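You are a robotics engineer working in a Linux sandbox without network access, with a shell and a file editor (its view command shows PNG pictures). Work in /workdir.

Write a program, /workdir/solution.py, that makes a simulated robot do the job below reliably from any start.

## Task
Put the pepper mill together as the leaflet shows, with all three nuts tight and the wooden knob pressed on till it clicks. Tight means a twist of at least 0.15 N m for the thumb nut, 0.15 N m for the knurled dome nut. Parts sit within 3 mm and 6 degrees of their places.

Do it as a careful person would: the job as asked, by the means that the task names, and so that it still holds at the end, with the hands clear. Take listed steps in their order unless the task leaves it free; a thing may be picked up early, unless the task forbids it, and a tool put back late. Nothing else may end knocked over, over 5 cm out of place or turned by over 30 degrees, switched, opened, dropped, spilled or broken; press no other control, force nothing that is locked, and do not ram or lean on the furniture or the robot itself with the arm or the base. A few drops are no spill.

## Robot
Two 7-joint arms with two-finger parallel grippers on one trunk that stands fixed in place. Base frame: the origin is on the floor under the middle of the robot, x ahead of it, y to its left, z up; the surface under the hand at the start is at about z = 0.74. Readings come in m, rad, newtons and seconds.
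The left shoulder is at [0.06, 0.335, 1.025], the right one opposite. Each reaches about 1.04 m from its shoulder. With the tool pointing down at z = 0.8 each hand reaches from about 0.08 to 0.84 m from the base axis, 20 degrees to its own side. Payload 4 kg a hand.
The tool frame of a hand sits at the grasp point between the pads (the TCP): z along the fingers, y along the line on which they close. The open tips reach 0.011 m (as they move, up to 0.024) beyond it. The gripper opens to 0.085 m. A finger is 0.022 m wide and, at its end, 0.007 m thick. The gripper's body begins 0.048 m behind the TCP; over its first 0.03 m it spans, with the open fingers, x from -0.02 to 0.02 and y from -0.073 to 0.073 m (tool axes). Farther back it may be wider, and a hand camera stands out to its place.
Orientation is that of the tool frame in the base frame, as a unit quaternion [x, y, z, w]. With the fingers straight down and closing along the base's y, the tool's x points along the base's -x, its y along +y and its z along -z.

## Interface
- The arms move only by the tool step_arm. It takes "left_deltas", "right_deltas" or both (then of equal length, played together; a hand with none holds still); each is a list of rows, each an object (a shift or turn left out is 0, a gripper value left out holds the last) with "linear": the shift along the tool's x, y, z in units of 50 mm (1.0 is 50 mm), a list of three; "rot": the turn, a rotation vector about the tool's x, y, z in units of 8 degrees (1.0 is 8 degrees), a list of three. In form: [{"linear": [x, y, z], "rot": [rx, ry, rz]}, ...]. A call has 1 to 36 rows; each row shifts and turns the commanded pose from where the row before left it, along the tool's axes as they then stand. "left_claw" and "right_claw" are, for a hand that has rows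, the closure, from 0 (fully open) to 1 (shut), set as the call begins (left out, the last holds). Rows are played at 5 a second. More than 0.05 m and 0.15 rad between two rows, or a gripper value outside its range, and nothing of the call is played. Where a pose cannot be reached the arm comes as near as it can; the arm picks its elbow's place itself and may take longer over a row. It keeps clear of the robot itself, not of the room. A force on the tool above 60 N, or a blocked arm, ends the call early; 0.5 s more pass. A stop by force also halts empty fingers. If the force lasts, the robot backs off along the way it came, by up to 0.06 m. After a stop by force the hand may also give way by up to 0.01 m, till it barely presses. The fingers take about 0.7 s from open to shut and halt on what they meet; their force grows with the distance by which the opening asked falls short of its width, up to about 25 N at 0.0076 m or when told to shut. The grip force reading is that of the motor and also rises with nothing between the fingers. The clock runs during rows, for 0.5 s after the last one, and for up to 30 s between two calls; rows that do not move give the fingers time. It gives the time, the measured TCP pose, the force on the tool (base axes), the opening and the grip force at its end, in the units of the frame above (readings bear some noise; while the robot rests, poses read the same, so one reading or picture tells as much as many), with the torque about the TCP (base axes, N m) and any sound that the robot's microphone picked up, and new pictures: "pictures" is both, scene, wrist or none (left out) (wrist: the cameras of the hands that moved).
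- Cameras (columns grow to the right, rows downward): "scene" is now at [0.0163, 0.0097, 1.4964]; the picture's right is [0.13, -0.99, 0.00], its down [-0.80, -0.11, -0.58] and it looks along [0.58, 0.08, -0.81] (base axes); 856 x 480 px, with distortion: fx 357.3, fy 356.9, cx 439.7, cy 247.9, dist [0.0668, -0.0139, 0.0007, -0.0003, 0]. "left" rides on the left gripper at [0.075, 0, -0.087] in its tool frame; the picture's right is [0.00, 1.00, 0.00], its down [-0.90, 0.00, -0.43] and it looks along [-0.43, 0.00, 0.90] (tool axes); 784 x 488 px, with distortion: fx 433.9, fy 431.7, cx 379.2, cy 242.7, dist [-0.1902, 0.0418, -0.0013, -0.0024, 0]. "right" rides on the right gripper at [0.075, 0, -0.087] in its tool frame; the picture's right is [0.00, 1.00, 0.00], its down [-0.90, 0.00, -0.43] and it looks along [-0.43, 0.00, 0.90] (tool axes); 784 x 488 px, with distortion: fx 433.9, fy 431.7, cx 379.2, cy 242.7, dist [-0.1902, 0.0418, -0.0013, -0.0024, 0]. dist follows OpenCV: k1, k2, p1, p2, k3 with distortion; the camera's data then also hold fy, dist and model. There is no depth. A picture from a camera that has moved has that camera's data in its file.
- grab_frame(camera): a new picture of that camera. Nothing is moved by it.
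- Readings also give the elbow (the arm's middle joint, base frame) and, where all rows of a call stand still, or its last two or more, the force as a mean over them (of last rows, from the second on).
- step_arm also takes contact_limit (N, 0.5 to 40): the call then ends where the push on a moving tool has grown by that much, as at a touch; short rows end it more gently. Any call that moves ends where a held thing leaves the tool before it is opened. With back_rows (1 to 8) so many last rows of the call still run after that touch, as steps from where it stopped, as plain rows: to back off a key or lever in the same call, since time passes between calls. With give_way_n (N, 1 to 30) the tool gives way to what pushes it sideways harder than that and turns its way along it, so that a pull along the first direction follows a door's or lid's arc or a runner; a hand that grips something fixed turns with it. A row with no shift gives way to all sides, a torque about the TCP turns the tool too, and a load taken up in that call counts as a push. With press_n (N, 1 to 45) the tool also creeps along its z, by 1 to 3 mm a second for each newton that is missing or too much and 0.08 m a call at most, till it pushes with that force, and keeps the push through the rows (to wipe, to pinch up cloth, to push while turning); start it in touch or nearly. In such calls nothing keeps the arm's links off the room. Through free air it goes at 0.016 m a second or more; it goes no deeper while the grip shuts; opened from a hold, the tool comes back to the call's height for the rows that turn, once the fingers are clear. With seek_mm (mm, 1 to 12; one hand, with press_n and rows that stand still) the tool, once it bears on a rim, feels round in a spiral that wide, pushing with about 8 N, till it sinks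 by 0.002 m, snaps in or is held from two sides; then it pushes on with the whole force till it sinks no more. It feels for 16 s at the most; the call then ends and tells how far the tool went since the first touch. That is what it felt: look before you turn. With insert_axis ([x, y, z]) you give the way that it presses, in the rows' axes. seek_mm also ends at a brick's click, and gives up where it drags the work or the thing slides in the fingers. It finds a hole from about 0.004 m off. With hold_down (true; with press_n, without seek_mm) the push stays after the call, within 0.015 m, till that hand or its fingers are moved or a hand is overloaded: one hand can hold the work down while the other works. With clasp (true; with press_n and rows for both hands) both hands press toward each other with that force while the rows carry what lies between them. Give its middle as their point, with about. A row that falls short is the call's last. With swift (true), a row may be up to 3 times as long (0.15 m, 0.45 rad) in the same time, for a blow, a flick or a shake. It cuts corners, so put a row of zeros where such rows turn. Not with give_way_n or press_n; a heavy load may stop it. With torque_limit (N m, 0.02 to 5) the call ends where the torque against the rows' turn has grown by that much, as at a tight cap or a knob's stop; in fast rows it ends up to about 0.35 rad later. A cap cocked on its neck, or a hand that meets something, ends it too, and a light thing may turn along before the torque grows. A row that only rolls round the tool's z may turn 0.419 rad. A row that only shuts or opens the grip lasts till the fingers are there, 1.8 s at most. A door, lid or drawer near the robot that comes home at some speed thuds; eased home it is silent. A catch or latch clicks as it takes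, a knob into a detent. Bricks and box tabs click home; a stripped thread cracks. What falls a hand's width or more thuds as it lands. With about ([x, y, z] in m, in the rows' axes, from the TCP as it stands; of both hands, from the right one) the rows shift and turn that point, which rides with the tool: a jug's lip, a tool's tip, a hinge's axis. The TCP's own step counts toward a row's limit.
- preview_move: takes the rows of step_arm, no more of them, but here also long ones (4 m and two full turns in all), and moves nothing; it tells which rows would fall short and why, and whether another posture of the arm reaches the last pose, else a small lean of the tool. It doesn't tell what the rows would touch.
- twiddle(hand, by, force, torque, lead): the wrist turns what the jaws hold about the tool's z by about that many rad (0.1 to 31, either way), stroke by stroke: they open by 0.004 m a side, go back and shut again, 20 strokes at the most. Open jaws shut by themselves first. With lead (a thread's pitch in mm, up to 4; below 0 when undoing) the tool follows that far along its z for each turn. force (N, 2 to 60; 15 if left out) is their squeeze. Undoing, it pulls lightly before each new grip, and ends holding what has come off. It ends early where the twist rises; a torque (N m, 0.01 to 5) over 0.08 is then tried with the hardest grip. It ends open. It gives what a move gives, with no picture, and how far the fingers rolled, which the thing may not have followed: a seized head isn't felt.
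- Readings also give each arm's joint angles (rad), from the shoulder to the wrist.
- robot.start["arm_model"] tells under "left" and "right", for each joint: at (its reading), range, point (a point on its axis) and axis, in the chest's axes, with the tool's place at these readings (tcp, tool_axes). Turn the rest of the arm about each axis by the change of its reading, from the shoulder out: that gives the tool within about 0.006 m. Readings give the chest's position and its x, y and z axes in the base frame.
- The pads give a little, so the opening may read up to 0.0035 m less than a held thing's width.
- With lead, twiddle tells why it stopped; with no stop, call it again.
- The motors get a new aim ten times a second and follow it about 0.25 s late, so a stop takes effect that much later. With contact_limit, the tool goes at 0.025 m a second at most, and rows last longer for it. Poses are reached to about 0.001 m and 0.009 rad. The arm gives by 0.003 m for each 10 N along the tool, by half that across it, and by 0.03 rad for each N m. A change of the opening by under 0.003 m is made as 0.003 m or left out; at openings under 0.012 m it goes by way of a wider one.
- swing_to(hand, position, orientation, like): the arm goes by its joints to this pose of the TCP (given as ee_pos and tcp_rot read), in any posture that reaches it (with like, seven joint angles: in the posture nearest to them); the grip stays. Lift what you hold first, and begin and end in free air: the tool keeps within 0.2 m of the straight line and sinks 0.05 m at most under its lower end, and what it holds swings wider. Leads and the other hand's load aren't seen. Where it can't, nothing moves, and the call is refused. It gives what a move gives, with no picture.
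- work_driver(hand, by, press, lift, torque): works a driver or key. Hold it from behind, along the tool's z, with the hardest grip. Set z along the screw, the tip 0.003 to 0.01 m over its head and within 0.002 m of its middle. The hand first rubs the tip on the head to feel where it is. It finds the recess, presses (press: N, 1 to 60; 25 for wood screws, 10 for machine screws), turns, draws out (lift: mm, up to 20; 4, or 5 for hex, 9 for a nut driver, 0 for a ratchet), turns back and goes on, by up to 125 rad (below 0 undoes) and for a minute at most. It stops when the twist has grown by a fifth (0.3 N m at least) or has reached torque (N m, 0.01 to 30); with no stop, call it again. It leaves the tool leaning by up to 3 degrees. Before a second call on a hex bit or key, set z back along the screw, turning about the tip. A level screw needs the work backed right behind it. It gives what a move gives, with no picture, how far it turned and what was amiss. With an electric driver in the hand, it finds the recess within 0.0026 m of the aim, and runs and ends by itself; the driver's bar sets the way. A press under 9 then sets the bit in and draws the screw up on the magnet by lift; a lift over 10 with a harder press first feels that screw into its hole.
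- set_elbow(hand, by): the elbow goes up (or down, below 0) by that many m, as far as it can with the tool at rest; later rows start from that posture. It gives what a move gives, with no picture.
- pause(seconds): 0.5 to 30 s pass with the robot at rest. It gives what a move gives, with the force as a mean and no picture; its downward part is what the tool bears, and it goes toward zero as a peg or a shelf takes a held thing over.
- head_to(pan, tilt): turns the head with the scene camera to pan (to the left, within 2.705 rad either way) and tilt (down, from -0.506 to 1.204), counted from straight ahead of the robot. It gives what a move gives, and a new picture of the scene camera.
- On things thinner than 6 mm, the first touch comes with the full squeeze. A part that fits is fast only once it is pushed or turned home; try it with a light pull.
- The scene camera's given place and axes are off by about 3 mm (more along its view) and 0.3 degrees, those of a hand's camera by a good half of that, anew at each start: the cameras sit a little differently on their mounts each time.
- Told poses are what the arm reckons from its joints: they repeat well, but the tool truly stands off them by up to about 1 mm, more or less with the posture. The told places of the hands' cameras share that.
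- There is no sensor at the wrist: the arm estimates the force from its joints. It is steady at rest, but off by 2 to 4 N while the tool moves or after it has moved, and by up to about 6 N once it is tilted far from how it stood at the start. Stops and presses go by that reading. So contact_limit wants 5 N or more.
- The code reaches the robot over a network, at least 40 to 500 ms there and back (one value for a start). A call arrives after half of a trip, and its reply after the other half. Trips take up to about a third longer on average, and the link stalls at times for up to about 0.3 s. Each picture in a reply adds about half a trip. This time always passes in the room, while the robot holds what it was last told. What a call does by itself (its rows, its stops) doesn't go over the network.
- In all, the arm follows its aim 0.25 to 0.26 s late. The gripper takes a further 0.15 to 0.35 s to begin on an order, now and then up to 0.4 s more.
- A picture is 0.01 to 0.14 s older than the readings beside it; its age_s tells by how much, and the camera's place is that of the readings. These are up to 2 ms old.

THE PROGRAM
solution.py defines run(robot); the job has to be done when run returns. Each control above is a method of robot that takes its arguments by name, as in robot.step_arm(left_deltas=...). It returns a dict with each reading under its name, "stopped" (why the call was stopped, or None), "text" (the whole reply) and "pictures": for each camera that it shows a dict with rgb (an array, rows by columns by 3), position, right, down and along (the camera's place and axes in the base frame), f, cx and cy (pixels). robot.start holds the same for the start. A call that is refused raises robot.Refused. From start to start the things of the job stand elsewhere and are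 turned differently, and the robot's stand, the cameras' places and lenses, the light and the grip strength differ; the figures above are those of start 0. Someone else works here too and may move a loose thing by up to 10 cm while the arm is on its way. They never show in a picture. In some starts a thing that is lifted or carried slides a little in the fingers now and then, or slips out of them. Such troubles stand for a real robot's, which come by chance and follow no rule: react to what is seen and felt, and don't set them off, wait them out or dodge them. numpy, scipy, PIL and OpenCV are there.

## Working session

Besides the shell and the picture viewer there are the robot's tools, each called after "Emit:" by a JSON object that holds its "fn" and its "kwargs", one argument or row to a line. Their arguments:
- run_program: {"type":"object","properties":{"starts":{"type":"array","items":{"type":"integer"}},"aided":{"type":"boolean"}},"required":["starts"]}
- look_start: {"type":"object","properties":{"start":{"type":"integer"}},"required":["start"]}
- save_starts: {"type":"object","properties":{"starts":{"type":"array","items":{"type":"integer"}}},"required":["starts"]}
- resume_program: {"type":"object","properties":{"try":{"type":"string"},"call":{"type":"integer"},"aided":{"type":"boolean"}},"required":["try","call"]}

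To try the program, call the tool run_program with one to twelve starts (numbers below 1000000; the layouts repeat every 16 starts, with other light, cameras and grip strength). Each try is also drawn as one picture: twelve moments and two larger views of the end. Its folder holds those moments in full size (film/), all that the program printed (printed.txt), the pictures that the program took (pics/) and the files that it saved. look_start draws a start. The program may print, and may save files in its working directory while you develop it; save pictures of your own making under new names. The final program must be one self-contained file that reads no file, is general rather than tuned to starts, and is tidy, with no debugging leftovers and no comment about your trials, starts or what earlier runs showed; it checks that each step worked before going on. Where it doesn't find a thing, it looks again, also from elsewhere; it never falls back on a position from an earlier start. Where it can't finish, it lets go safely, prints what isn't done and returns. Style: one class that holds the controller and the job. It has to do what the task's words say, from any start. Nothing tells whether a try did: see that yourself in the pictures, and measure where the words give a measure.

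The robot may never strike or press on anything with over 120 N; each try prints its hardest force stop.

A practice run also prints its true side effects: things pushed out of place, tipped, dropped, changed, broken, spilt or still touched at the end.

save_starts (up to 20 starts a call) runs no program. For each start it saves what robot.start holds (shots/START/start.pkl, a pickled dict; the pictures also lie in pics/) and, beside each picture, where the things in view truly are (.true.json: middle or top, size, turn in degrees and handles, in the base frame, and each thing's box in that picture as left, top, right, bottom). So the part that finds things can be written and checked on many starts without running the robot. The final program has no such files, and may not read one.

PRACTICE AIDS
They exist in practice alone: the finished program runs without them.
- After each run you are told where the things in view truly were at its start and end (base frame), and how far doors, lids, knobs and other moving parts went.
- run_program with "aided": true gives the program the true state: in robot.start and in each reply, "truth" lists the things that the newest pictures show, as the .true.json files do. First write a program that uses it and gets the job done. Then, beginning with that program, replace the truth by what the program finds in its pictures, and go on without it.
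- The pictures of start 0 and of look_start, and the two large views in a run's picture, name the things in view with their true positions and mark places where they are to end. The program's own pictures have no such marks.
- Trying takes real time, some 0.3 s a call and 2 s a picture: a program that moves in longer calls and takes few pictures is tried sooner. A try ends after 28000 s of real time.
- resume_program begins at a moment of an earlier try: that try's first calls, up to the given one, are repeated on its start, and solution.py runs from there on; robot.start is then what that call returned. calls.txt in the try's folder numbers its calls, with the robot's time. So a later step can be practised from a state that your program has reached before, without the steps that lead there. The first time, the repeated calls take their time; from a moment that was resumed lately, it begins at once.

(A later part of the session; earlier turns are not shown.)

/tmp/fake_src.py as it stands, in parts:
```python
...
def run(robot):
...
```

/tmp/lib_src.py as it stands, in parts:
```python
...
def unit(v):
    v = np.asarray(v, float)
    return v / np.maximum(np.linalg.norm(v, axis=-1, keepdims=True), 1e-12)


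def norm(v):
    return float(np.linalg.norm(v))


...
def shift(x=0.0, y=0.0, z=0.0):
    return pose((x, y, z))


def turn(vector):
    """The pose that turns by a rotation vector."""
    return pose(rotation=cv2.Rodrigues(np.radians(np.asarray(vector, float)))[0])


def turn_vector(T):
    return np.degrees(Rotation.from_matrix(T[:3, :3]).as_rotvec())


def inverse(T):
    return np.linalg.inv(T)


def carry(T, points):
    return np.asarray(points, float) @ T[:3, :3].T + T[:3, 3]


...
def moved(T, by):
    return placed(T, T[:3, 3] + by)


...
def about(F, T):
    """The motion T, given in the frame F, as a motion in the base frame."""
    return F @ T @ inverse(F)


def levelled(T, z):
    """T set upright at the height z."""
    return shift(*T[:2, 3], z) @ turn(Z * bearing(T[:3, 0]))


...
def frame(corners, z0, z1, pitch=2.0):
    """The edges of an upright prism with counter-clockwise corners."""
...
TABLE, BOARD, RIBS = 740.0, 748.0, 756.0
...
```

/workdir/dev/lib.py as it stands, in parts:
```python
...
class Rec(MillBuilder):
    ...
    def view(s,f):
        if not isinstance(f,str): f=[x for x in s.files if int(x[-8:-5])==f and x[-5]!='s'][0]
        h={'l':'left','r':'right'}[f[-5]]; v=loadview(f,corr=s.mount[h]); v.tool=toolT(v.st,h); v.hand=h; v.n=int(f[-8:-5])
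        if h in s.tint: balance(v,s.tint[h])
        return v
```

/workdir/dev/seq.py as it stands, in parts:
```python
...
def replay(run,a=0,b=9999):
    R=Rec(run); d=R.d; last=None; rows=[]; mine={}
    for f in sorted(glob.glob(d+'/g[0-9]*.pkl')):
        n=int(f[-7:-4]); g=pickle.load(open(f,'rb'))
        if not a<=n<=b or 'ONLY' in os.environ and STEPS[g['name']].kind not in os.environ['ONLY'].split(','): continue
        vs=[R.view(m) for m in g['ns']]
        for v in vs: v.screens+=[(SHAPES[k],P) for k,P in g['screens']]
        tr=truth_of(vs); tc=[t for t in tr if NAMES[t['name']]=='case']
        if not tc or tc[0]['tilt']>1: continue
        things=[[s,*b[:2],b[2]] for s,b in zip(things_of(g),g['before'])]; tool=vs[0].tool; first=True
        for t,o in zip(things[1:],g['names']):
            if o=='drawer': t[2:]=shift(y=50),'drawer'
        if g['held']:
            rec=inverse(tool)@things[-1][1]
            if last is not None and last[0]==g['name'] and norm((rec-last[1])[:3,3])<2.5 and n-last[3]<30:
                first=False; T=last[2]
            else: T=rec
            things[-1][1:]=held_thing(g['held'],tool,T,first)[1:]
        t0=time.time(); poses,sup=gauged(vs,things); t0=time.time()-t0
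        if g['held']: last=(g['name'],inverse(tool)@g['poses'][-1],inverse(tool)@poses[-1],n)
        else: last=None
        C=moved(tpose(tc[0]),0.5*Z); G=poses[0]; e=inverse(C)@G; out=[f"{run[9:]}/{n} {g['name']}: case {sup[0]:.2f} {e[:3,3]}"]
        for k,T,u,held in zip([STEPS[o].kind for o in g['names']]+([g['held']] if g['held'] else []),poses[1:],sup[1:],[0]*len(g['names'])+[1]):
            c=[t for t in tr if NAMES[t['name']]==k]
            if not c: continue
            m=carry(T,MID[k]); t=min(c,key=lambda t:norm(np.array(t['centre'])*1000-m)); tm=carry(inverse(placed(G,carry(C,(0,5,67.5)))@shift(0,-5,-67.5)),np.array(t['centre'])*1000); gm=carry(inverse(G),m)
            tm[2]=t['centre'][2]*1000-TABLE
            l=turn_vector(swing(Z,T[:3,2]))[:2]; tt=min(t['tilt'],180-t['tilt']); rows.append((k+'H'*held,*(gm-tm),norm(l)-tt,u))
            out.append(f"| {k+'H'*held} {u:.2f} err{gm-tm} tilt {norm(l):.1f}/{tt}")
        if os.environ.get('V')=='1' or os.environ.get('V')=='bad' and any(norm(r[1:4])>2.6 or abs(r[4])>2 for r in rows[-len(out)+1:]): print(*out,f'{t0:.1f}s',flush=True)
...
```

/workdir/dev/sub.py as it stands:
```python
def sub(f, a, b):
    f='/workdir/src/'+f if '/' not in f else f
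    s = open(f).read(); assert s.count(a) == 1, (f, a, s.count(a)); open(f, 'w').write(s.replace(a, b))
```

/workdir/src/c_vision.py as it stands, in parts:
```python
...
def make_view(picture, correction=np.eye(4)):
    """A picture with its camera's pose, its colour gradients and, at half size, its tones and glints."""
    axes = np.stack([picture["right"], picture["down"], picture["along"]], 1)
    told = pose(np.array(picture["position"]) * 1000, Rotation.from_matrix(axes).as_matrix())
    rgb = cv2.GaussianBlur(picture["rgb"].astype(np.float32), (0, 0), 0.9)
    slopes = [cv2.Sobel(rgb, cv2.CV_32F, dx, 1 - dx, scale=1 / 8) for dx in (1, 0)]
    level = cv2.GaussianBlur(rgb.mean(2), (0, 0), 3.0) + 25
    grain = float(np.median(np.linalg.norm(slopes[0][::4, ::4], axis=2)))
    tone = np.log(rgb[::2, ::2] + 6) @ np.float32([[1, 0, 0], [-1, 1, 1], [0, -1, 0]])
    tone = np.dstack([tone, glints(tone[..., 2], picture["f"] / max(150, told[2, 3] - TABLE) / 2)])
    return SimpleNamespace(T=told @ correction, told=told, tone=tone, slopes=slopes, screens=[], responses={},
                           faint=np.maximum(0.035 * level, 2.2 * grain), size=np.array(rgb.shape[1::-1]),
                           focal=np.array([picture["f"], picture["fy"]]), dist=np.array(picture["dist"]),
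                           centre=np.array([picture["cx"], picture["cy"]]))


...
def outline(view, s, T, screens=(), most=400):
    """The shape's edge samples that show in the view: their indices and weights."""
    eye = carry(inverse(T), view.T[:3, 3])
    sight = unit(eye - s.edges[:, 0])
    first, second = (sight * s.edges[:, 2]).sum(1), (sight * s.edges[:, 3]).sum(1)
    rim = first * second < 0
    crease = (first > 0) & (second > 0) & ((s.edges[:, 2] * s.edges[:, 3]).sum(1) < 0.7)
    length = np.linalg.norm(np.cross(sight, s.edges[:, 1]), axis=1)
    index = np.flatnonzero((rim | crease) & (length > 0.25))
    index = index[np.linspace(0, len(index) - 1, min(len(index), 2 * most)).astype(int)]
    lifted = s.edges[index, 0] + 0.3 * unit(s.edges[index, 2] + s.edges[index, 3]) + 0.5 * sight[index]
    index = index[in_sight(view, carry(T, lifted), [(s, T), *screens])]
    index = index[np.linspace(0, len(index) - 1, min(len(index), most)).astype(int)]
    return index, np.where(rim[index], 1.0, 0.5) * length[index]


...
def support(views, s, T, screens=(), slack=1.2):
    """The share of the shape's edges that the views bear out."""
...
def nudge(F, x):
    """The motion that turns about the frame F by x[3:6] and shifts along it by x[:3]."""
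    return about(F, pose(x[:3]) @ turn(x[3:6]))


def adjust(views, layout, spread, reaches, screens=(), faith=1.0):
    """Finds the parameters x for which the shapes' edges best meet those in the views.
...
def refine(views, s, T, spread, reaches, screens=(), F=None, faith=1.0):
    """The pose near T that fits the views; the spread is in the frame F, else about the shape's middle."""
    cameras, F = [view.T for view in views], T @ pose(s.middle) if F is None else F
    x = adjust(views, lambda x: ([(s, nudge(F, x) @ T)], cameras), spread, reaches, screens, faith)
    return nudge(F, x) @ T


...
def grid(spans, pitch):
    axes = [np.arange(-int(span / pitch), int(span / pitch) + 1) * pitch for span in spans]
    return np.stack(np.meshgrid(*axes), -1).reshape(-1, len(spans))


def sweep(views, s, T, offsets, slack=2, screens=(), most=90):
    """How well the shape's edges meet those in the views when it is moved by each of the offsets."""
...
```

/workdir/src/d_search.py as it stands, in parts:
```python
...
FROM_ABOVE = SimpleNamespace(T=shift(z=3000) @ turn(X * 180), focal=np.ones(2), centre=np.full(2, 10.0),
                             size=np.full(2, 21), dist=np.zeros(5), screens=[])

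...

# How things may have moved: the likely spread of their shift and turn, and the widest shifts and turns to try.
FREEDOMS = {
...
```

```bash
cd /workdir; cat dev/gv.py dev/trace.py dev/build.sh; cat dev/fake.py; du -sh runs; df -h /workdir | tail -1
```

```text
"""gv.py run n [n...] : overlay of gauge results -> /tmp/a.png ; env RAW=1 no dots, SIZE, ZOOM=x,y,z,r (case frame)"""
from lib import *
import os
def things_of(g):
    names=g['names']; sh=[mill_shape(tuple(o for o in g['fitted'] if o not in names))]+[SHAPES[STEPS[o].kind] for o in names]+([SHAPES[g['held']]] if g['held'] else [])
    return sh
def gviews(d,g):
    vs=[]
    for n,T in zip(g['ns'],g['cams']):
        f=glob.glob(f'{d}/v{n:03d}?.pkl')[0]; h={'l':'left','r':'right'}[f[-5]]; v=loadview(f,corr=g['mount'][h]); v.T0=v.T; v.T=T; v.screens+=[(SHAPES[k],P) for k,P in g['screens']]; v.hand=h; vs.append(v)
    return vs
if __name__=='__main__':
    d='/workdir/runs/'+sys.argv[1]; ims=[]
    for n in sys.argv[2:]:
        g=pickle.load(open(f'{d}/g{int(n):03d}.pkl','rb')); th=list(zip(things_of(g),g['poses']))
        for v in gviews(d,g):
            box=None
            if 'ZOOM' in os.environ:
                *c,r=map(float,os.environ['ZOOM'].split(',')); p=carry(g['poses'][0],c); q=project(v,p); k=r*v.focal[0]/norm(p-v.T[:3,3]); box=(*(q-k),*(q+k))
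            ims.append(label(overlay(v,th,int(os.environ.get('SIZE',600)),box=box,dots='RAW' not in os.environ),f"{n} {g['name']} {v.hand}"))
    tile(ims,int(os.environ.get('COLS',2)))
np.set_printoptions(precision=1,suppress=True,linewidth=200)
class _Over(Exception): pass
class Dev(MillBuilder):
    finished=None
    def say(s,*a): print('   #',*[f'{x:.2f}' if isinstance(x,float) else x for x in a],file=s.robot.log,flush=True)
    def where(s,kind,T): return f"{carry(T,SHAPES[kind].middle)} T{angle(T[:3,2],Z):.0f} y{bearing(T[:3,0]):.0f}"
    def told(s,T):
        l,y=lean_and_yaw(T); return f"{T[:3,3]} lean {norm(l):.0f} yaw {y:.0f}"
    def checkpoint(s,tag):
        _pickle.dump({k:v for k,v in vars(s).items() if k not in('robot','state')},open(f'ck_{s.robot.n:03d}.pkl','wb')); s.say('CHECKPOINT',tag,s.robot.n,f'cpu {_time.process_time():.0f}')
        if _time.time()-s.robot.t0>_LIMIT: raise _Over
    def trace_trouble(s,name,e):
        s.say('TROUBLE',name,e); print(s.robot.n,'TROUBLE',name,str(e)[:150]); s.checkpoint('trouble')
    def trace_gauge(s,name,views,things,poses,supports,names):
        C=poses[0]; d=inverse(things[0][1])@C; out=[f'case {supports[0]:.2f} d{d[:3,3]} {bearing(d[:3,0]):.1f}']
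        for n,th,T,u in zip(names+['HELD'],things[1:],poses[1:],supports[1:]):
            l=inverse(C)@T; out.append(f'| {n} {u:.2f} {l[:3,3]} lean{turn_vector(swing(Z,l[:3,2]))[:2]} y{bearing(l[:3,0]):.1f}'+(f' d{carry(inverse(th[1]@th[2]),carry(T,th[2][:3,3]))}' if n=='HELD' else ''))
        s.say('gauge',name,*out)
        _pickle.dump({'name':name,'names':names,'fitted':list(s.fitted),'held':s.held.part.kind if s.held else None,'ns':[v.n for v in views],'cams':[v.T for v in views],'mount':s.mount,'before':[t[1:] for t in things],'poses':poses,'screens':[(k,T) for k,T in s.fixtures if k in('leaflet','holder')]},open(f'g{s.robot.n:03d}.pkl','wb'))
def run(robot):
    r=robot if type(robot).__name__=='Fake' else _Recorder(robot)
    if _CK:
        d=Dev.__new__(Dev); vars(d).update(_CK['vars']); d.robot=r; d.state=dict(robot.start); r.n=_CK['n']
    else: d=Dev(r); d.finished=[]
    try: d.build()
    except _Over: print('time limit')
    print('wall',round(_time.time()-r.t0),'cpu',round(_time.process_time()),'calls',r.n,'done',len(d.finished))
#!/bin/bash
# usage: build.sh [checkpoint.pkl] -> dev solution with recorder;  build.sh final -> clean solution
cd /workdir
if [ "$1" = final ]; then cat src/[a-z]_*.py | grep -v '#D$' > solution.py
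else
cat src/[a-y]_*.py dev/rec.py > solution.py
if [ -n "$1" ]; then n=$(basename $1 .pkl | cut -d_ -f2); echo "_CK={'n':int('$n'),'vars':_pickle.loads(__import__('base64').b64decode('$(base64 -w0 $1)'))}" >> solution.py; else echo "_CK=None" >> solution.py; fi
echo "_LIMIT=${LIMIT:-9000}" >> solution.py; cat dev/trace.py >> solution.py
fi
python3 -c "import ast;ast.parse(open('solution.py').read())"; wc -l solution.py; date
"""offline stand-in for the robot: ray-cast pictures, kinematic contacts. Only for catching program errors."""
import sys, os, glob, pickle, time, traceback
import truth as TR
for f in sorted(glob.glob('/workdir/src/[a-y]_*.py')): pass
src=''.join(open(f).read() for f in sorted(glob.glob('/workdir/src/[a-y]_*.py')))+open('/workdir/dev/rec.py').read()+'_CK=None\n_LIMIT=1e9\n'+open('/workdir/dev/trace.py').read()
open('/tmp/fake_src.py','w').write(src); exec(compile(src,'/tmp/fake_src.py','exec'))
NAMES={'pepper mill case':'case','mill drawer':'drawer','square outer burr':'burr','mill shaft':'shaft','cone burr':'cone','copper hopper':'hopper','mill bridge':'bridge','brass bush':'bush','steel collar':'collar','mill crank':'crank','thumb nut':'nut','knurled dome nut':'dome','wooden crank knob':'knob'}
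def layout(n):
    ts=TR.load(n); out=[]; g=lambda nm:[t for t in ts if t['name']==nm]
    sh=g('mill shaft')[0]; S=shift(*np.array(sh['centre'][:2])*1000,BOARD)@turn(Z*sh['yaw']); B=S@inverse(HOLDER_PLACE)
    rb=g('ribbed white board')[0]; R=shift(*np.array(rb['centre'][:2])*1000,TABLE)@turn(Z*rb['yaw'])
    fx=[('board',B),('board',R),('holder',S),('peg',B@PEG_PLACE),*[('rib',R@p) for p in RIB_PLACES]]
    for t in ts:
        k=NAMES.get(t['name'])
        if not k: continue
        c=np.array(t['centre'])*1000; ax=Y
        if t['tilt']:
            b=min((B,R),key=lambda T:norm(T[:2,3]-c[:2])); l=carry(inverse(b),c); o=b[:3,:3]@((X*np.sign(l[0])) if abs(l[0])>abs(l[1]) else Y*np.sign(l[1])); ax=np.cross(Z,o)
        T=pose(c)@turn(ax*t['tilt'])@turn(Z*t['yaw'])@pose(-SHAPES[k].middle)
        if not t['tilt']: T=placed(T,(*T[:2,3],round(t['foot_top_z'][0]*1000)))
        out.append(SimpleNamespace(kind=k,T=T))
    C=[t for t in out if t.kind=='case'][0].T
    far=max(carry(t.T,SHAPES[t.kind].skin[:,0])[:,0].max() for t in out if abs(t.T[1,3]-50)<215)
    fx.append(('leaflet',shift(max(far+25,C[0,3]+170),20,TABLE)@turn(-Z*90)))
    return fx,out
def cast(s,o,d):
    best=np.full(len(d),np.inf)
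    with np.errstate(all='ignore'):
        for cx,cy,r0,z0,r1,z1 in s.bands:
            sl=(r1-r0)/(z1-z0); px,py,pz=o[0]-cx,o[1]-cy,o[2]; r=r0+sl*(pz-z0); dr=sl*d[:,2]
            a=d[:,0]**2+d[:,1]**2-dr*dr; b=px*d[:,0]+py*d[:,1]-r*dr; c=px*px+py*py-r*r; root=np.sqrt(b*b-a*c)
            for t in((-b-root)/a,(-b+root)/a):
                z=pz+t*d[:,2]; ok=(t>5)&((z-z0)*(z-z1)<=0)&(t<best); best[ok]=t[ok]
        for h in s.hulls:
            rate=d@h[:,:3].T+1e-12; t=(h[:,3]-h[:,:3]@o)/rate
            en=np.where(rate<0,t,0).max(1); le=np.where(rate>0,t,1e9).min(1); ok=(en<le)&(en>5)&(en<best); best[ok]=en[ok]
    return best
class Fake:
    fake=True
    class Refused(Exception): pass
    def __init__(s,n,events=()):
        s.start=pickle.load(open(f'/workdir/shots/{n}/start.pkl','rb')); s.fx,s.things=layout(n); s.n=0; s.t=0; s.t0=time.time(); s.log=sys.stdout; s.events=dict(events)
        s.C=[t for t in s.things if t.kind=='case'][0]
        s.T={h:pose(np.array(s.start[h+'_ee_pos'])*1000,Rotation.from_quat(s.start[h+'_tcp_rot']).as_matrix()) for h in HANDS}
        s.g={h:85. for h in HANDS}; s.held={}; s.roll={h:180-np.degrees(s.start[h+'_joint angles'][6]) for h in HANDS}; s.rng=np.random.default_rng(n)
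        s.sh={h:np.array([60,335*SIDE[h],1025.]) for h in HANDS}; s.pic=s.start['pictures']['left']; p=s.pic
        px=np.stack(np.meshgrid(np.arange(784.),np.arange(488.)),-1).reshape(-1,1,2)
        fl=cv2.undistortPointsIter((px-(p['cx'],p['cy']))/(p['f'],p['fy']),np.eye(3),np.array(p['dist']),None,None,(3,30,1e-7))[:,0]
        s.rays=np.c_[fl,np.ones(len(fl))].reshape(488,784,3)
        s.cam=inverse(s.T['left'])@make_view(p).told
    def reply(s,stopped=None,**k):
        s.n+=1; o={'stopped':stopped,'text':'','time':s.t,'pictures':{},**k}
        for h in HANDS:
            o.update({h+'_ee_pos':s.T[h][:3,3]/1000,h+'_tcp_rot':Rotation.from_matrix(s.T[h][:3,:3]).as_quat(),h+'_finger_gap':s.g[h]/1000,h+'_gripper_force':30. if h in s.held else 0,h+'_force':[0,0,0],h+'_joint angles':[0]*6+[np.radians(180-s.roll[h])]})
        return o
    def pause(s,seconds): s.t+=seconds; return s.reply()
    def grab_frame(s,camera):
        E=s.T[camera]@s.cam; o=E[:3,3]; d=s.rays@E[:3,:3].T; p=s.pic
        v=SimpleNamespace(T=E,focal=np.array([p['f'],p['fy']]),centre=np.array([p['cx'],p['cy']]),dist=np.array(p['dist']))
        depth=np.where(d[...,2]<-.02,(TABLE-o[2])/np.minimum(d[...,2],-.02),3000.); col=np.zeros((488,784,3)); col[:]=(0,0,0)
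        items=[(SHAPES[k],T,PAINTS[PAINT_OF.get(k,'white')][0]) for k,T in s.fx+[(t.kind,t.T) for t in s.things]]+[(gripper(s.g[h]),s.T[h],(-.16,-.26,-1.8)) for h in HANDS]
        for sh,T,c in items:
            P=carry(T,sh.skin[::5,0]); P=P[(P-o)@E[:3,2]>15]
            if not len(P): continue
            q=project(v,P); lo=np.clip(q.min(0)-14,0,(784,488)).astype(int); hi=np.clip(q.max(0)+14,0,(784,488)).astype(int)
            if (hi<=lo).any(): continue
            w=np.s_[lo[1]:hi[1],lo[0]:hi[0]]; t=cast(sh,carry(inverse(T),o),d[w].reshape(-1,3)@T[:3,:3]).reshape(depth[w].shape)
            m=t<depth[w]; depth[w][m]=t[m]; col[w][m]=c
        P=d*depth[...,None]; nrm=unit(np.cross(np.gradient(P,axis=0),np.gradient(P,axis=1)))
        shade=0.55+0.45*np.abs(nrm@unit([-.3,.25,1]))
        G=np.log(150*shade)+col[...,2]; rgb=np.exp(np.dstack([G+.16+col[...,0],G,G-.25-col[...,1]]))
        rgb=np.clip(cv2.GaussianBlur(rgb,(0,0),.6)+s.rng.normal(0,1.5,rgb.shape),0,255).astype(np.uint8); cv2.imwrite(f'f{s.n+1:03d}.jpg',rgb[...,::-1])
        s.t+=.2; return s.reply(pictures={camera:{**p,'rgb':rgb,'position':o/1000,'right':E[:3,0],'down':E[:3,1],'along':E[:3,2]}})
    def claw(s,h,want):
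        if h in s.held:
            if want>s.g[h]+1: del s.held[h]; s.g[h]=want
            return
        if want<s.g[h]:
            pad=carry(s.T[h],Z*(tip_reach(want)-5))
            for t in s.things:
                if t.kind=='case': continue
                l=carry(inverse(s.T[h])@t.T,SHAPES[t.kind].skin[:,0]); w=GRIPS[t.kind][0]
                if t.kind=='crank' and norm(pad-carry(t.T,(78,0,20)))<12 and want<6: s.g[h]=6; s.held[h]=(SimpleNamespace(kind='pin',T=None),np.eye(4)); return
                m=(abs(l[:,0])<11)&(l[:,2]<tip_reach(w)-1)&(l[:,2]>-10)&(abs(l[:,1])<s.g[h]/2)
                if m.sum()>8 and want<w and np.ptp(l[m,1])>w-6:
                    A=inverse(s.T[h])@t.T
                    if t.kind not in PERIOD and t.kind!='hopper': A=A@turn(Z*(bearing(A[1,:2])-90))
                    elif t.kind=='hopper': A=A@turn(Z*(bearing(carry(inverse(t.T),pad))+90))
                    elif t.kind=='burr' and abs(A[1,1])<.7: A=A@turn(Z*90)
                    B=squeezed(t.kind,A)@inverse(A)@inverse(s.T[h])@t.T
                    s.held[h]=(t,B); t.T=s.T[h]@B; s.g[h]=w; print('      grip',t.kind); return
        s.g[h]=want
    def stop_z(s,t):
        l=inverse(s.C.T)@t.T
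        if norm(l[:2,3])>100 or t.kind=='drawer': return carry(t.T,SHAPES[t.kind].skin[:,0])[:,2].min()-(TABLE if t.kind!='shaft' else BOARD)
        st=min([v for v in STEPS.values() if v.kind==t.kind],key=lambda v:norm(v.seat[:2,3]-l[:2,3]))
        off=norm(st.seat[:2,3]-l[:2,3]); z={'nut':130,'dome':154.4,'knob':152 if not s.events.get('clicked') else 147.6}.get(t.kind,st.seat[2,3])
        if off>2.2 or s.events.get('stick')==t.kind: z=st.ledges[0]
        return l[2,3]-z
    def step_arm(s,**k):
        hs=[h for h in HANDS if h+'_deltas' in k]; n=len(k[hs[0]+'_deltas']); assert 1<=n<=36 and all(len(k[h+'_deltas'])==n for h in hs); extra={}
        for h in hs:
            for r in k[h+'_deltas']: assert norm(r['linear'])<=1 and norm(r['rot'])*8<=8.59,r
            if h+'_claw' in k: s.claw(h,85*(1-k[h+'_claw']))
        ground=terrain(np.concatenate([carry(T,SHAPES[kk].skin[:,0]) for kk,T in s.fx+[(t.kind,t.T) for t in s.things if not any(t is x[0] for x in s.held.values())]]))
        warn=set(); bad=[]; p0={h:s.T[h][:3,3].round().tolist() for h in hs}; stopped=None; s.t+=.5
        for i in range(n):
            s.t+=max(.2,max(norm(k[h+'_deltas'][i]['linear'])*2 for h in hs)*('contact_limit' in k))
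            for h in hs:
                r=k[h+'_deltas'][i]; old=s.T[h]; s.T[h]=T=old@pose(np.array(r['linear'])*50)@turn(np.array(r['rot'])*8)
                st,b,ro=posture(h,s.sh[h],T); s.roll[h]+=wrapped(ro-s.roll[h])
                if st>733 or b>117 or abs(s.roll[h]-180)>175: warn.add(f'{h} reach '+('stretch' if st>733 else 'bend' if b>117 else 'roll')); bad.append((h[0],i,T[:3,3].round().tolist(),round(float(st)),round(float(b)),round(float(s.roll[h]))))
                if norm(T[:3,3]-old[:3,3])>16 and intrusion(ground,gripper_points(round(s.g[h]))*(1,1,1,0),[T])[0,0]>0: warn.add(f'{h} COLLIDES')
                if h in s.held and s.held[h][0].kind!='pin':
                    t,B=s.held[h]; t.T=T@B; d=s.stop_z(t)
                    if t.kind=='knob' and k.get('contact_limit',0)>=20 and d<0 and not s.events.get('clicked'): s.events['clicked']=True; extra['heard']='click'; d=s.stop_z(t)
                    if d<0 and T[2,3]<old[2,3]: s.T[h]=moved(T,-Z*d); t.T=s.T[h]@B; stopped='force'; warn|={'UNGUARDED'} if 'contact_limit' not in k else set()
                    if s.events.get('drop')==t.kind and T[2,3]>850 and norm(T[:2,3]-old[:2,3])>10:
                        del s.events['drop'],s.held[h]; s.g[h]=0; stopped='left the tool'; t.T=resting(t.kind,shift(400,T[1,3]+30,0)@turn(Z*40)@turn(Y*s.events['tilt']),TABLE)
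                elif s.g[h]<1:
                    D=[t for t in s.things if t.kind=='drawer'][0]; l=carry(inverse(D.T),T[:3,3])
                    if abs(l[0])<15 and l[2]<45 and -30.5<l[1]<-15: D.T=D.T@shift(y=l[1]+30.5)
                if s.events.get('move') and h not in s.held:
                    t=[t for t in s.things if t.kind==s.events['move']][0]
                    if norm(T[:3,3]-t.T[:3,3])<(90 if t.kind!='case' else 300): t.T=moved(t.T,s.events['by']); del s.events['move']; print('      MOVED')
            if len(hs)==2 or i==n-1:
                a,b=(carry(s.T[h],gripper_points(round(s.g[h]))[::6,:3]) for h in HANDS)
                if cKDTree(a).query(b)[0].min()<18: warn.add('HANDS NEAR')
            if stopped: break
        if warn: print('   !!',s.n+1,*warn,'<'.join(f.name for f in traceback.extract_stack()[-2:-8:-1]),p0,bad[:1],len(bad),bad[-1:],'->',{h:(s.T[h][:3,3].round().tolist(),round(float(s.roll[h]))) for h in hs})
        return s.reply(stopped,**extra)
    def twiddle(s,hand,**k):
        s.t+=60; t=min([t for t in s.things if t.kind in('nut','dome')],key=lambda t:norm(t.T[:3,3]-s.T[hand][:3,3])); l=inverse(s.C.T)@t.T
        print('      twiddle off',carry(inverse(t.T),s.T[hand][:3,3])); d=min(2.5,l[2,3]-(122.8 if t.kind=='nut' else 147.6)); t.T=moved(t.T,-Z*d); s.T[hand]=moved(s.T[hand],-Z*d); s.g[hand]=36
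        return s.reply('the twist at the wrist rose to the torque asked for' if d<2.5 else None,**{'fingers rolled':d*6.3})
_like=likeness
def likeness(tones,kind): return _like(tones,'collar' if kind=='dome' else kind)
def _cal(s,hand,views):
    tones=np.concatenate([table_tones(v) for v in views]); s.tint[hand]=np.median(tones[tones[:,1]>np.percentile(tones[:,1],45)],0)[:2]
    for v in views: balance(v,s.tint[hand])
Dev.calibrate=_cal
def oracle(r):
    def survey(s):
        s.surveys+=1; s.case=r.C.T.copy(); s.fixtures=r.fx; s.tint={h:np.array([.155,.24]) for h in HANDS}
        s.loose=[SimpleNamespace(kind=t.kind,T=t.T.copy()) for t in r.things if t.kind!='case' and not any(norm(t.T[:3,3]-(s.case@T)[:3,3])<10 for T in s.fitted.values()) and not any(t is x[0] for x in r.held.values())]
    Dev.survey=survey
def blind(r):
    oracle(r); near=lambda k,T:min([t for t in r.things if t.kind==k],key=lambda t:norm(t.T[:3,3]-T[:3,3]))
    Dev.look=lambda s,h,screens=():SimpleNamespace()
    Dev.match=lambda s,v,p:near(p.kind,p.T).T.copy(); Dev.recheck=lambda *a:None; Dev.sight=lambda *a:None; Dev.find_case=lambda s:None
    def gauge(s,hand,name):
        if s.held: s.check_grip(); return s.carried()
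        t=near(STEPS[name].kind,s.case@s.fitted[name]); s.fitted[name]=placed(s.fitted[name],(inverse(s.case)@t.T)[:3,3]); return s.fitted[name]
    Dev.gauge=gauge
if __name__=='__main__':
    for n in sys.argv[2].split(','):
        os.makedirs(f'/tmp/fake{n}',exist_ok=True); os.chdir(f'/tmp/fake{n}'); r=Fake(int(n),eval(sys.argv[3]) if len(sys.argv)>3 else {}); print('=== layout',n)
        {'blind':blind,'oracle':oracle,'full':lambda r:0}[sys.argv[1]](r); run(r); print('sim time',round(r.t))
        print(' | '.join(f"{t.kind} {(inverse(r.C.T)@t.T)[:3,3]}" for t in r.things))
1.7G	runs
/dev/vda        252G  3.3G   78G   5% /
```

```bash
cd /workdir; cat > /tmp/e.py <<'EOF'
from sub import sub
s=open('/workdir/src/d_search.py').read()
i=s.index('# How things may have moved')
s=s[:i]+'''# How things may have moved: the likely spread of their shift and turn, the shifts and turns
# to try, and the toll for each mm or degree of them.
FREEDOMS = {
    "case": ((2, 2, 1.5, 0.25, 0.25, 1.5), grid((16, 16, 2), 2), [Z * a for a in range(-9, 10, 3)], 0.004),
    "glimpse": ((1.5, 1.5, 1, 0.2, 0.2, 0.5), grid((4.5, 4.5, 0), 1.5), [0 * Z], 0.01),
    "taken": ((1.5, 1, 1.5, 1.5, 3, 1.5), grid((12, 4.5, 24), 1.5) + 9 * Z, [Y * a for a in range(-16, 17, 4)], 0.003),
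    "held": ((1, 0.7, 1, 1, 1.5, 1), grid((9, 3, 12), 1.5), [Y * a for a in range(-12, 13, 4)], 0.008),
    "resting": ((1.5, 1.5, 1.5, 1.5, 1.5, 1.5), grid((6, 6, 9), 1.5), [0 * Z], 0.006),
    "drawer": ((1.5, 2, 1.5, 3, 0.7, 1.5), grid((3, 12, 9), 1.5), [X * a for a in range(-8, 9, 4)], 0.002),
    "shaft": ((0.3, 0.3, 0.5, 1.2, 1.2, 0.05), [0 * Z], grid((5, 5, 0), 1.6), 0.01),
    "crank": ((0.8, 0.8, 0.8, 1.5, 3, 3), [0 * Z], grid((0, 9, 21), 3), 0.003),
}
FAITH = 0.5
CAMERA_SPREAD = (1.5, 1.5, 1.5, 0.3, 0.3, 0.3)


def apart(A, B, F):
    """How far two poses differ, in mm at the frame F and in degrees together."""
    change = inverse(F) @ A @ inverse(B) @ F
    return norm(change[:3, 3]) + norm(turn_vector(change))


def regained(views, s, T, F, freedom, screens):
    """The fit that the views bear out best, less a toll for how far it lies from T."""
    spread, offsets, turns, toll = FREEDOMS[freedom]
    offsets, trials = offsets @ F[:3, :3].T, []
    for vector in turns:
        P = about(F, turn(vector)) @ T
        scores = sweep(views, s, P, offsets, 2, screens, 150) - toll * (np.linalg.norm(offsets, axis=1) + norm(vector))
        for _ in range(min(2, len(offsets))):
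            trials.append((scores.max(), moved(P, offsets[scores.argmax()])))
            scores[np.linalg.norm(offsets - offsets[scores.argmax()], axis=1) < 2.5] = -1
    starts = [T, *(P for _, P in sorted(trials, key=lambda trial: -trial[0])[:3])]
    fits = [refine(views, s, P, spread, (4, 3, 2, 1.5), screens, F, FAITH) for P in starts]
    return max(fits, key=lambda P: support(views, s, P, screens) - toll * apart(P, T, F))


def gauged(own, watcher, things, fresh):
    """Fits the mill and the parts on and over it to two views; returns their poses and supports.

    Each thing is a shape, its pose, a frame relative to that pose, and its freedom in that frame.
    The mill comes first, and all but what is held ride on it. The working hand's own camera sets
    the frame; the watcher's may be a little off, the more so when it is fresh at its place.
    """
    views, (shapes, poses, frames, freedoms) = [own, watcher], map(list, zip(*things))
    rides = [freedom not in ("taken", "held") for freedom in freedoms]

    def others(k):
        return [(s, T) for j, (s, T) in enumerate(zip(shapes, poses)) if j != k]

    def change_of(k, seen_by, freedom):
        return regained(seen_by, shapes[k], poses[k], poses[k] @ frames[k], freedom, others(k)) @ inverse(poses[k])

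    def move_mill(change):
        poses[:] = [change @ T if riding else T for riding, T in zip(rides, poses)]

    def layout(x):
        moves = [nudge(T @ F, x[6 + 6 * k:]) for k, (T, F) in enumerate(zip(poses, frames))]
        moves = [moves[0] @ move if k and rides[k] else move for k, move in enumerate(moves)]
        cameras = [own.T, nudge(poses[0] @ shift(z=110), x) @ watcher.T]
        return [(s, move @ T) for s, move, T in zip(shapes, moves, poses)], cameras

    change = change_of(0, [watcher], "case")
    if fresh and apart(change, np.eye(4), poses[0] @ frames[0]) < 7:
        watcher.T = inverse(change) @ watcher.T
    else:
        move_mill(change)
    change = change_of(0, [own], "glimpse")
    watcher.T = change @ watcher.T
    move_mill(change)
    for k in range(1, len(things)):
        poses[k] = change_of(k, views, freedoms[k]) @ poses[k]
    spread = np.concatenate([CAMERA_SPREAD, *(FREEDOMS[freedom][0] for freedom in freedoms)])
    fits, (_, watcher.T) = layout(adjust(views, layout, spread, (3, 2, 1.5), faith=FAITH))
    poses[:] = [T for _, T in fits]
    return poses, [support(views, s, T, others(k)) for k, (s, T) in enumerate(fits)]

'''
open('/workdir/src/d_search.py','w').write(s)
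sub('c_vision.py','''    eye = carry(inverse(T), view.T[:3, 3])
    sight = unit(eye - s.edges[:, 0])
    first, second''','''    if s is view.ignored:
        return np.zeros(0, int), np.zeros(0)
    eye = carry(inverse(T), view.T[:3, 3])
    sight = unit(eye - s.edges[:, 0])
    first, second''')
sub('c_vision.py','screens=[], responses={},','screens=[], ignored=None, responses={},')
sub('d_search.py','dist=np.zeros(5), screens=[])','dist=np.zeros(5), screens=[], ignored=None)')
s=open('/workdir/dev/seq.py').read()
s=s.replace("t0=time.time(); poses,sup=gauged(vs,things); t0=time.time()-t0","""things[0][2]=shift(z=50)
        if g['name']=='drawer': vs[0].ignored=things[0][0]
        fresh=lastw is None or abs(lastw.told-vs[1].told).max()>0.5 or n-lastn>25
        if not fresh:
            vs[1].T=lastw.T@inverse(lastw.told)@vs[1].told; ch=levelled(lastc,TABLE)@inverse(things[0][1])
            for t in things[:1+len(g['names'])]: t[1]=ch@t[1]
        t0=time.time(); poses,sup=gauged(*vs,things,fresh); t0=time.time()-t0; lastw=vs[1]; lastn=n; lastc=poses[0]""").replace("last=None; rows=[]","last=lastw=None; rows=[]")
s=s.replace("out=[f\"{run[9:]}/{n} {g['name']}: case","out=[f\"{run[9:]}/{n} {g['name']}:{'*'*fresh} case")
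open('/workdir/dev/seq.py','w').write(s)
EOF
dev/py /tmp/e.py; export OMP_NUM_THREADS=1 OPENBLAS_NUM_THREADS=1; time dev/py seq.py 012_start{0,1,5,8,12,14}
```

```text
multiprocessing.pool.RemoteTraceback: 
"""
Traceback (most recent call last):
  File "/workdir/dev/seq.py", line 55, in job
    run,_,r=arg.partition(':'); return replay(run,*(map(int,r.split('-')) if r else ()))
                                       ~~~~~~^^^^^^^^^^^^^^^^^^^^^^^^^^^^^^^^^^^^^^^^^^^
  File "/workdir/dev/seq.py", line 34, in replay
    C=moved(tpose(tc[0]),0.5*Z); G=poses[0]; e=inverse(C)@G; out=[f"{run[9:]}/{n} {g['name']}:{'*'*fresh} case {sup[0]:.2f} {e[:3,3]}"]
                                                                                               ~~~^~~~~~
TypeError: can't multiply sequence by non-int of type 'numpy.bool'
"""

The above exception was the direct cause of the following exception:

Traceback (most recent call last):
  File "/workdir/dev/seq.py", line 60, in <module>
    with Pool(2) as p: rows=sum(p.map(job,sys.argv[1:],1),[])
                                ~~~~~^^^^^^^^^^^^^^^^^^^^
TypeError: can't multiply sequence by non-int of type 'numpy.bool'

real	0m15.731s
user	0m29.330s
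sys	0m0.332s
```

```bash
cd /workdir; sed -i "s/'\*'\*fresh/'*'*bool(fresh)/" dev/seq.py; export OMP_NUM_THREADS=1 OPENBLAS_NUM_THREADS=1; time V=bad dev/py seq.py 012_start{0,1,5,8,12,14} | cut -c1-200
```

```text
1/77 drawer:* case 0.75 [0.  3.  0.1] | drawerH 0.67 err[ 1.6 -3.6 -0. ] tilt 0.5/0 0.7s
0/63 drawer: case 0.66 [ 1.6 -1.1  0.4] | drawer 0.81 err[-3.5  1.3  0. ] tilt 0.7/0 0.6s
1/80 drawer: case 0.74 [0.2 3.3 0.2] | drawerH 0.69 err[ 0.9 -3.3 -1.4] tilt 0.6/1 0.8s
1/85 drawer: case 0.73 [0.8 3.3 0.1] | drawerH 0.67 err[ 0.2 -2.5 -1.6] tilt 1.2/1 1.1s
0/110 shaft:* case 0.70 [ 0.1 -1.3  0.4] | shaftH 0.71 err[ 2.2  0.2 -3.4] tilt 1.2/0 1.1s
0/113 shaft: case 0.67 [-0.2 -1.2  0.4] | shaftH 0.69 err[ 0.3  0.4 -4.7] tilt 6.6/0 1.1s
0/119 shaft: case 0.68 [-0.4 -1.1  0.4] | shaftH 0.64 err[ 0.4  0.1 -5.1] tilt 6.7/1 1.1s
1/158 drawer:* case 0.75 [1.3 3.2 0.2] | drawerH 0.72 err[ 0.2 -3.7 -0.7] tilt 1.2/1 0.8s
0/126 shaft: case 0.69 [ 0.  -1.4  0.4] | shaftH 0.56 err[ 1.4  0.  -5. ] tilt 5.7/0 1.1s
1/161 drawer: case 0.76 [1.4 3.6 0.1] | drawerH 0.73 err[-0.7 -2.6 -1. ] tilt 0.2/0 0.7s
1/166 drawer: case 0.73 [ 1.6  3.4 -0.2] | drawerH 0.69 err[-0.8 -3.3 -1.7] tilt 0.7/1 0.7s
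1/171 drawer: case 0.72 [ 1.7  3.5 -0.3] | drawerH 0.63 err[-0.9 -2.3 -0.9] tilt 0.8/0 0.7s
1/175 drawer: case 0.73 [ 1.8  2.7 -0.1] | drawer 0.56 err[-0.5 -2.3 -1.3] tilt 8.0/8 0.7s
0/170 cone burr: case 0.71 [-0.1 -1.1  0.6] | cone 0.68 err[-1.1  0.6 -0.2] tilt 2.0/0 1.0s
5/164 shaft: case 0.71 [0.4 0.7 0.2] | shaftH 0.57 err[ 2.  -0.5  0.8] tilt 1.3/5 0.9s
5/192 shaft: case 0.73 [ 0.7  0.7 -0.1] | shaftH 0.64 err[-2.5 -0.7  1. ] tilt 2.7/0 1.3s
5/236 cone burr: case 0.75 [-0.8  0.7 -0.5] | cone 0.64 err[-3.3 -0.6  0.3] tilt 6.6/0 0.7s
12/35 drawer:* case 0.67 [ 0.4 -1.9  0. ] | drawerH 0.65 err[-0.6  2.5 -1.4] tilt 0.5/0 0.9s
12/43 drawer: case 0.69 [-0.3 -2.1 -0.1] | drawerH 0.67 err[ 0.   2.5 -1.2] tilt 1.5/1 0.9s
12/48 drawer: case 0.65 [-0.1 -2.6 -0.1] | drawerH 0.60 err[-0.3  3.4 -1.8] tilt 0.6/1 0.9s
12/52 drawer: case 0.65 [-0.3 -3.3  0.6] | drawer 0.50 err[-1.3  3.4 -2.1] tilt 7.3/8 0.9s
12/152 drawer:* case 0.75 [ 1.  -0.4 -0. ] | drawer 0.59 err[-3.2 -1.3 -5.4] tilt 7.6/8 0.8s
12/158 drawer: case 0.73 [ 0.8  0.1 -0. ] | drawer 0.71 err[-3.4  0.5  4.1] tilt 4.2/0 0.7s
0/424 crank: case 0.68 [-1.6 -0.9  0.7] | shaft 0.59 err[ 3.  -0.4 -0.6] tilt 1.4/1 | crankH 0.55 err[1.  0.4 0.5] tilt 1.6/1 1.9s
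0/427 crank: case 0.68 [-1.7 -0.9  0.6] | shaft 0.60 err[ 3.  -0.3 -0.8] tilt 1.5/1 | crankH 0.57 err[ 1.2  0.1 -0.4] tilt 0.5/1 1.6s
0/443 crank: case 0.70 [-1.6 -0.7  0.7] | shaft 0.63 err[ 2.9 -0.  -0.6] tilt 2.4/0 | crankH 0.54 err[ 1.   0.5 -0.3] tilt 1.5/1 1.9s
0/492 dome nut: case 0.68 [-0.7 -0.6  0.7] | shaft 0.45 err[ 1.3 -4.5 -6.6] tilt 4.7/1 | crank 0.51 err[-0.1  0.2 -4. ] tilt 5.5/10 | domeH 0.67 err[ 0.2 -0.5  0.2] tilt 0.7/1 2.9s
0/499 dome nut: case 0.62 [-0.8 -1.   0.7] | shaft 0.57 err[ 0.6 -5.4 -0.8] tilt 6.7/2 | crank 0.49 err[0.1 0.8 0. ] tilt 4.9/4 | domeH 0.63 err[-0.   0.5  0.9] tilt 1.6/2 3.2s
14/35 drawer:* case 0.77 [ 0.  -1.3  0.1] | drawerH 0.48 err[ 8.  -5.   2.4] tilt 4.1/2 1.0s
14/38 drawer: case 0.77 [ 0.9 -0.5  0.3] | drawerH 0.54 err[ 6.7 -0.6  1.6] tilt 0.9/1 0.7s
14/43 drawer: case 0.78 [ 2.5 -1.2  0.6] | drawerH 0.55 err[ 5.4 -0.3  0.9] tilt 1.8/1 0.7s
14/57 drawer:* case 0.79 [ 0.  -0.5 -0.1] | drawerH 0.47 err[ 6.7 -0.5  1.3] tilt 1.4/0 0.7s
14/60 drawer: case 0.78 [ 0.3 -1.1 -0.2] | drawerH 0.50 err[7.7 0.1 2.1] tilt 1.6/0 0.7s
14/65 drawer: case 0.76 [ 1.3 -2.  -0.3] | drawerH 0.54 err[6.9 0.8 2.2] tilt 1.8/1 0.9s
14/70 drawer: case 0.76 [ 2.  -1.4 -0.2] | drawerH 0.48 err[5.6 0.6 2.3] tilt 1.6/0 0.8s
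0/514 dome nut:* case 0.67 [-0.7 -1.1  0.9] | crank 0.55 err[ 2.2  0.8 -2. ] tilt 1.8/3 | dome 0.71 err[ 0.1 -0.2  0.9] tilt 1.2/1 1.9s
14/132 shaft:* case 0.71 [-1.1  0.4 -0.4] | shaftH 0.54 err[-0.9  0.2 28. ] tilt 0.4/1 1.1s
14/135 shaft: case 0.74 [-1.1  0.7 -0.3] | shaftH 0.44 err[-0.7 -0.7 27.4] tilt 0.3/1 1.1s
14/141 shaft: case 0.74 [-1.4  0.3 -0.2] | shaftH 0.48 err[-0.4 -1.1 27.5] tilt 1.3/1 1.0s
14/151 shaft: case 0.74 [-1.1  0.4 -0.3] | shaftH 0.47 err[ 0.  -0.3 26.6] tilt 0.6/1 0.9s
0/568 knob: case 0.64 [-0.9 -0.7  0.6] | crank 0.39 err[1.  0.4 1.4] tilt 3.3/1 | knob 0.25 err[  4.9   0.3 -49.3] tilt 2.3/1 2.0s
drawerH  n 42 mean[ 1.4 -0.5 -0.3  0.1] rms[2.9 1.7 1.2 0.8] max[8.  5.  2.4 2.1] sup 0.66/0.47
drawer   n 15 mean[-0.8  0.1 -0.5  0.3] rms[1.7 1.2 2.1 1.2] max[3.5 3.4 5.4 4.2] sup 0.66/0.50
burrH    n 12 mean[ 0.1  0.1 -0.3 -0.1] rms[0.3 0.4 0.5 0.5] max[0.7 0.8 1.  0.7] sup 0.72/0.65
burr     n  4 mean[-0.2  0.1 -0.2  0.3] rms[0.3 0.6 0.2 0.4] max[0.5 0.8 0.5 0.4] sup 0.78/0.77
shaftH   n 19 mean[-0.1 -0.1  5.1  1.1] rms[ 1.2  0.4 12.8  2.7] max[ 2.5  1.1 28.   6.6] sup 0.60/0.44
shaft    n 36 mean[ 0.5 -0.4 -0.5  1. ] rms[1.3 1.2 1.2 1.4] max[3.  5.4 6.6 4.7] sup 0.63/0.45
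coneH    n 12 mean[-0.8  0.1  0.1 -0.2] rms[0.9 0.6 0.4 0.5] max[2.  1.2 0.8 0.9] sup 0.68/0.47
cone     n  3 mean[-1.7 -0.1  0.1  3.1] rms[2.1 0.5 0.2 4. ] max[3.3 0.6 0.3 6.6] sup 0.67/0.64
hopperH  n 13 mean[-0.5  0.   0.2  0.1] rms[0.7 0.5 0.4 0.3] max[1.  1.2 0.8 0.6] sup 0.74/0.68
hopper   n  1 mean[-0.1 -0.3  0.1  0.1] rms[0.1 0.3 0.1 0.1] max[0.1 0.3 0.1 0.1] sup 0.72/0.72
bridgeH  n  4 mean[-0.2  0.6 -0.2 -0.5] rms[0.3 0.7 0.2 0.5] max[0.4 0.9 0.3 0.7] sup 0.73/0.69
bridge   n  1 mean[ 0.3  0.8 -0.2  0.6] rms[0.3 0.8 0.2 0.6] max[0.3 0.8 0.2 0.6] sup 0.74/0.74
nutH     n  6 mean[0.3 0.3 0.2 0.2] rms[0.7 0.4 0.3 0.8] max[1.  0.7 0.6 1.8] sup 0.69/0.66
nut      n  6 mean[ 0.2  0.2 -0.1  0.7] rms[0.4 0.3 0.3 0.8] max[0.7 0.5 0.6 1.5] sup 0.78/0.71
bushH    n  4 mean[ 0.5 -0.3 -0.1  0.4] rms[0.5 0.3 0.3 0.5] max[0.7 0.4 0.3 0.9] sup 0.63/0.59
bush     n  1 mean[ 0.5 -0.   0.3  1.5] rms[0.5 0.  0.3 1.5] max[0.5 0.  0.3 1.5] sup 0.58/0.58
collarH  n  3 mean[ 0.5 -0.   0.1 -0.6] rms[0.6 0.2 0.2 0.6] max[1.  0.3 0.3 0.7] sup 0.70/0.68
collar   n  1 mean[-0.1  0.  -0.1  0.4] rms[0.1 0.  0.1 0.4] max[0.1 0.  0.1 0.4] sup 0.74/0.74
crankH   n  5 mean[ 0.8  0.3 -0.  -0.1] rms[0.9 0.3 0.3 0.5] max[1.2 0.5 0.5 0.6] sup 0.55/0.54
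crank    n 15 mean[0.4 0.1 0.1 0.2] rms[1.1 0.4 1.4 1.5] max[2.2 0.8 4.  4.5] sup 0.60/0.39
domeH    n  5 mean[ 0.2 -0.2  0.2 -0.5] rms[0.4 0.5 0.5 0.5] max[0.8 0.8 0.9 0.9] sup 0.64/0.58
dome     n  4 mean[-0.2  0.4  0.7  0.2] rms[0.3 0.6 0.8 0.2] max[0.4 1.1 1.2 0.3] sup 0.69/0.62
knobH    n  4 mean[-0.6  0.3  0.8  0.4] rms[0.7 0.4 0.9 0.4] max[0.9 0.6 1.3 0.7] sup 0.65/0.59
knob     n  1 mean[  4.9   0.3 -49.3   1.3] rms[ 4.9  0.3 49.3  1.3] max[ 4.9  0.3 49.3  1.3] sup 0.25/0.25
real	1m54.408s
user	3m40.846s
sys	0m0.606s
```

```bash
cd /workdir; export OMP_NUM_THREADS=1; SHOW=35,65 SIZE=640 V=1 dev/py seq.py 012_start14:35-65 | head -8; cp /tmp/a.png /tmp/b.png; dev/py ht.py 012_start14 | head -20
```

```text
14/35 drawer:* case 0.77 [ 0.  -1.3  0.1] | drawerH 0.48 err[ 8.  -5.   2.4] tilt 4.1/2 1.2s
14/38 drawer: case 0.77 [ 0.9 -0.5  0.3] | drawerH 0.54 err[ 6.7 -0.6  1.6] tilt 0.9/1 1.1s
14/43 drawer: case 0.78 [ 2.5 -1.2  0.6] | drawerH 0.55 err[ 5.4 -0.3  0.9] tilt 1.8/1 1.1s
14/57 drawer:* case 0.79 [ 0.  -0.5 -0.1] | drawerH 0.47 err[ 6.7 -0.5  1.3] tilt 1.4/0 1.1s
14/60 drawer: case 0.78 [ 0.3 -1.1 -0.2] | drawerH 0.50 err[7.7 0.1 2.1] tilt 1.6/0 1.1s
14/65 drawer: case 0.76 [ 1.3 -2.  -0.3] | drawerH 0.54 err[6.9 0.8 2.2] tilt 1.8/1 1.0s
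drawerH  n  6 mean[ 6.9 -0.9  1.8  1.1] rms[6.9 2.1 1.8 1.3] max[8.  5.  2.4 2.1] sup 0.51/0.47
012_start14

 drawer left @29 [-22. -42.  15.]T6 -> 34:[-22. -42.  13.]T2 56:[-22. -43.  12.]T0
 burr left @96 [-0. -1. 23.]T0 -> 101:[-0.  0. 22.]T1
 shaft left @126 [ 1. -0. 27.]T0 -> 131:[ 1. -0. 56.]T1 150:[ 3.  0. 55.]T1 LOST 158
```

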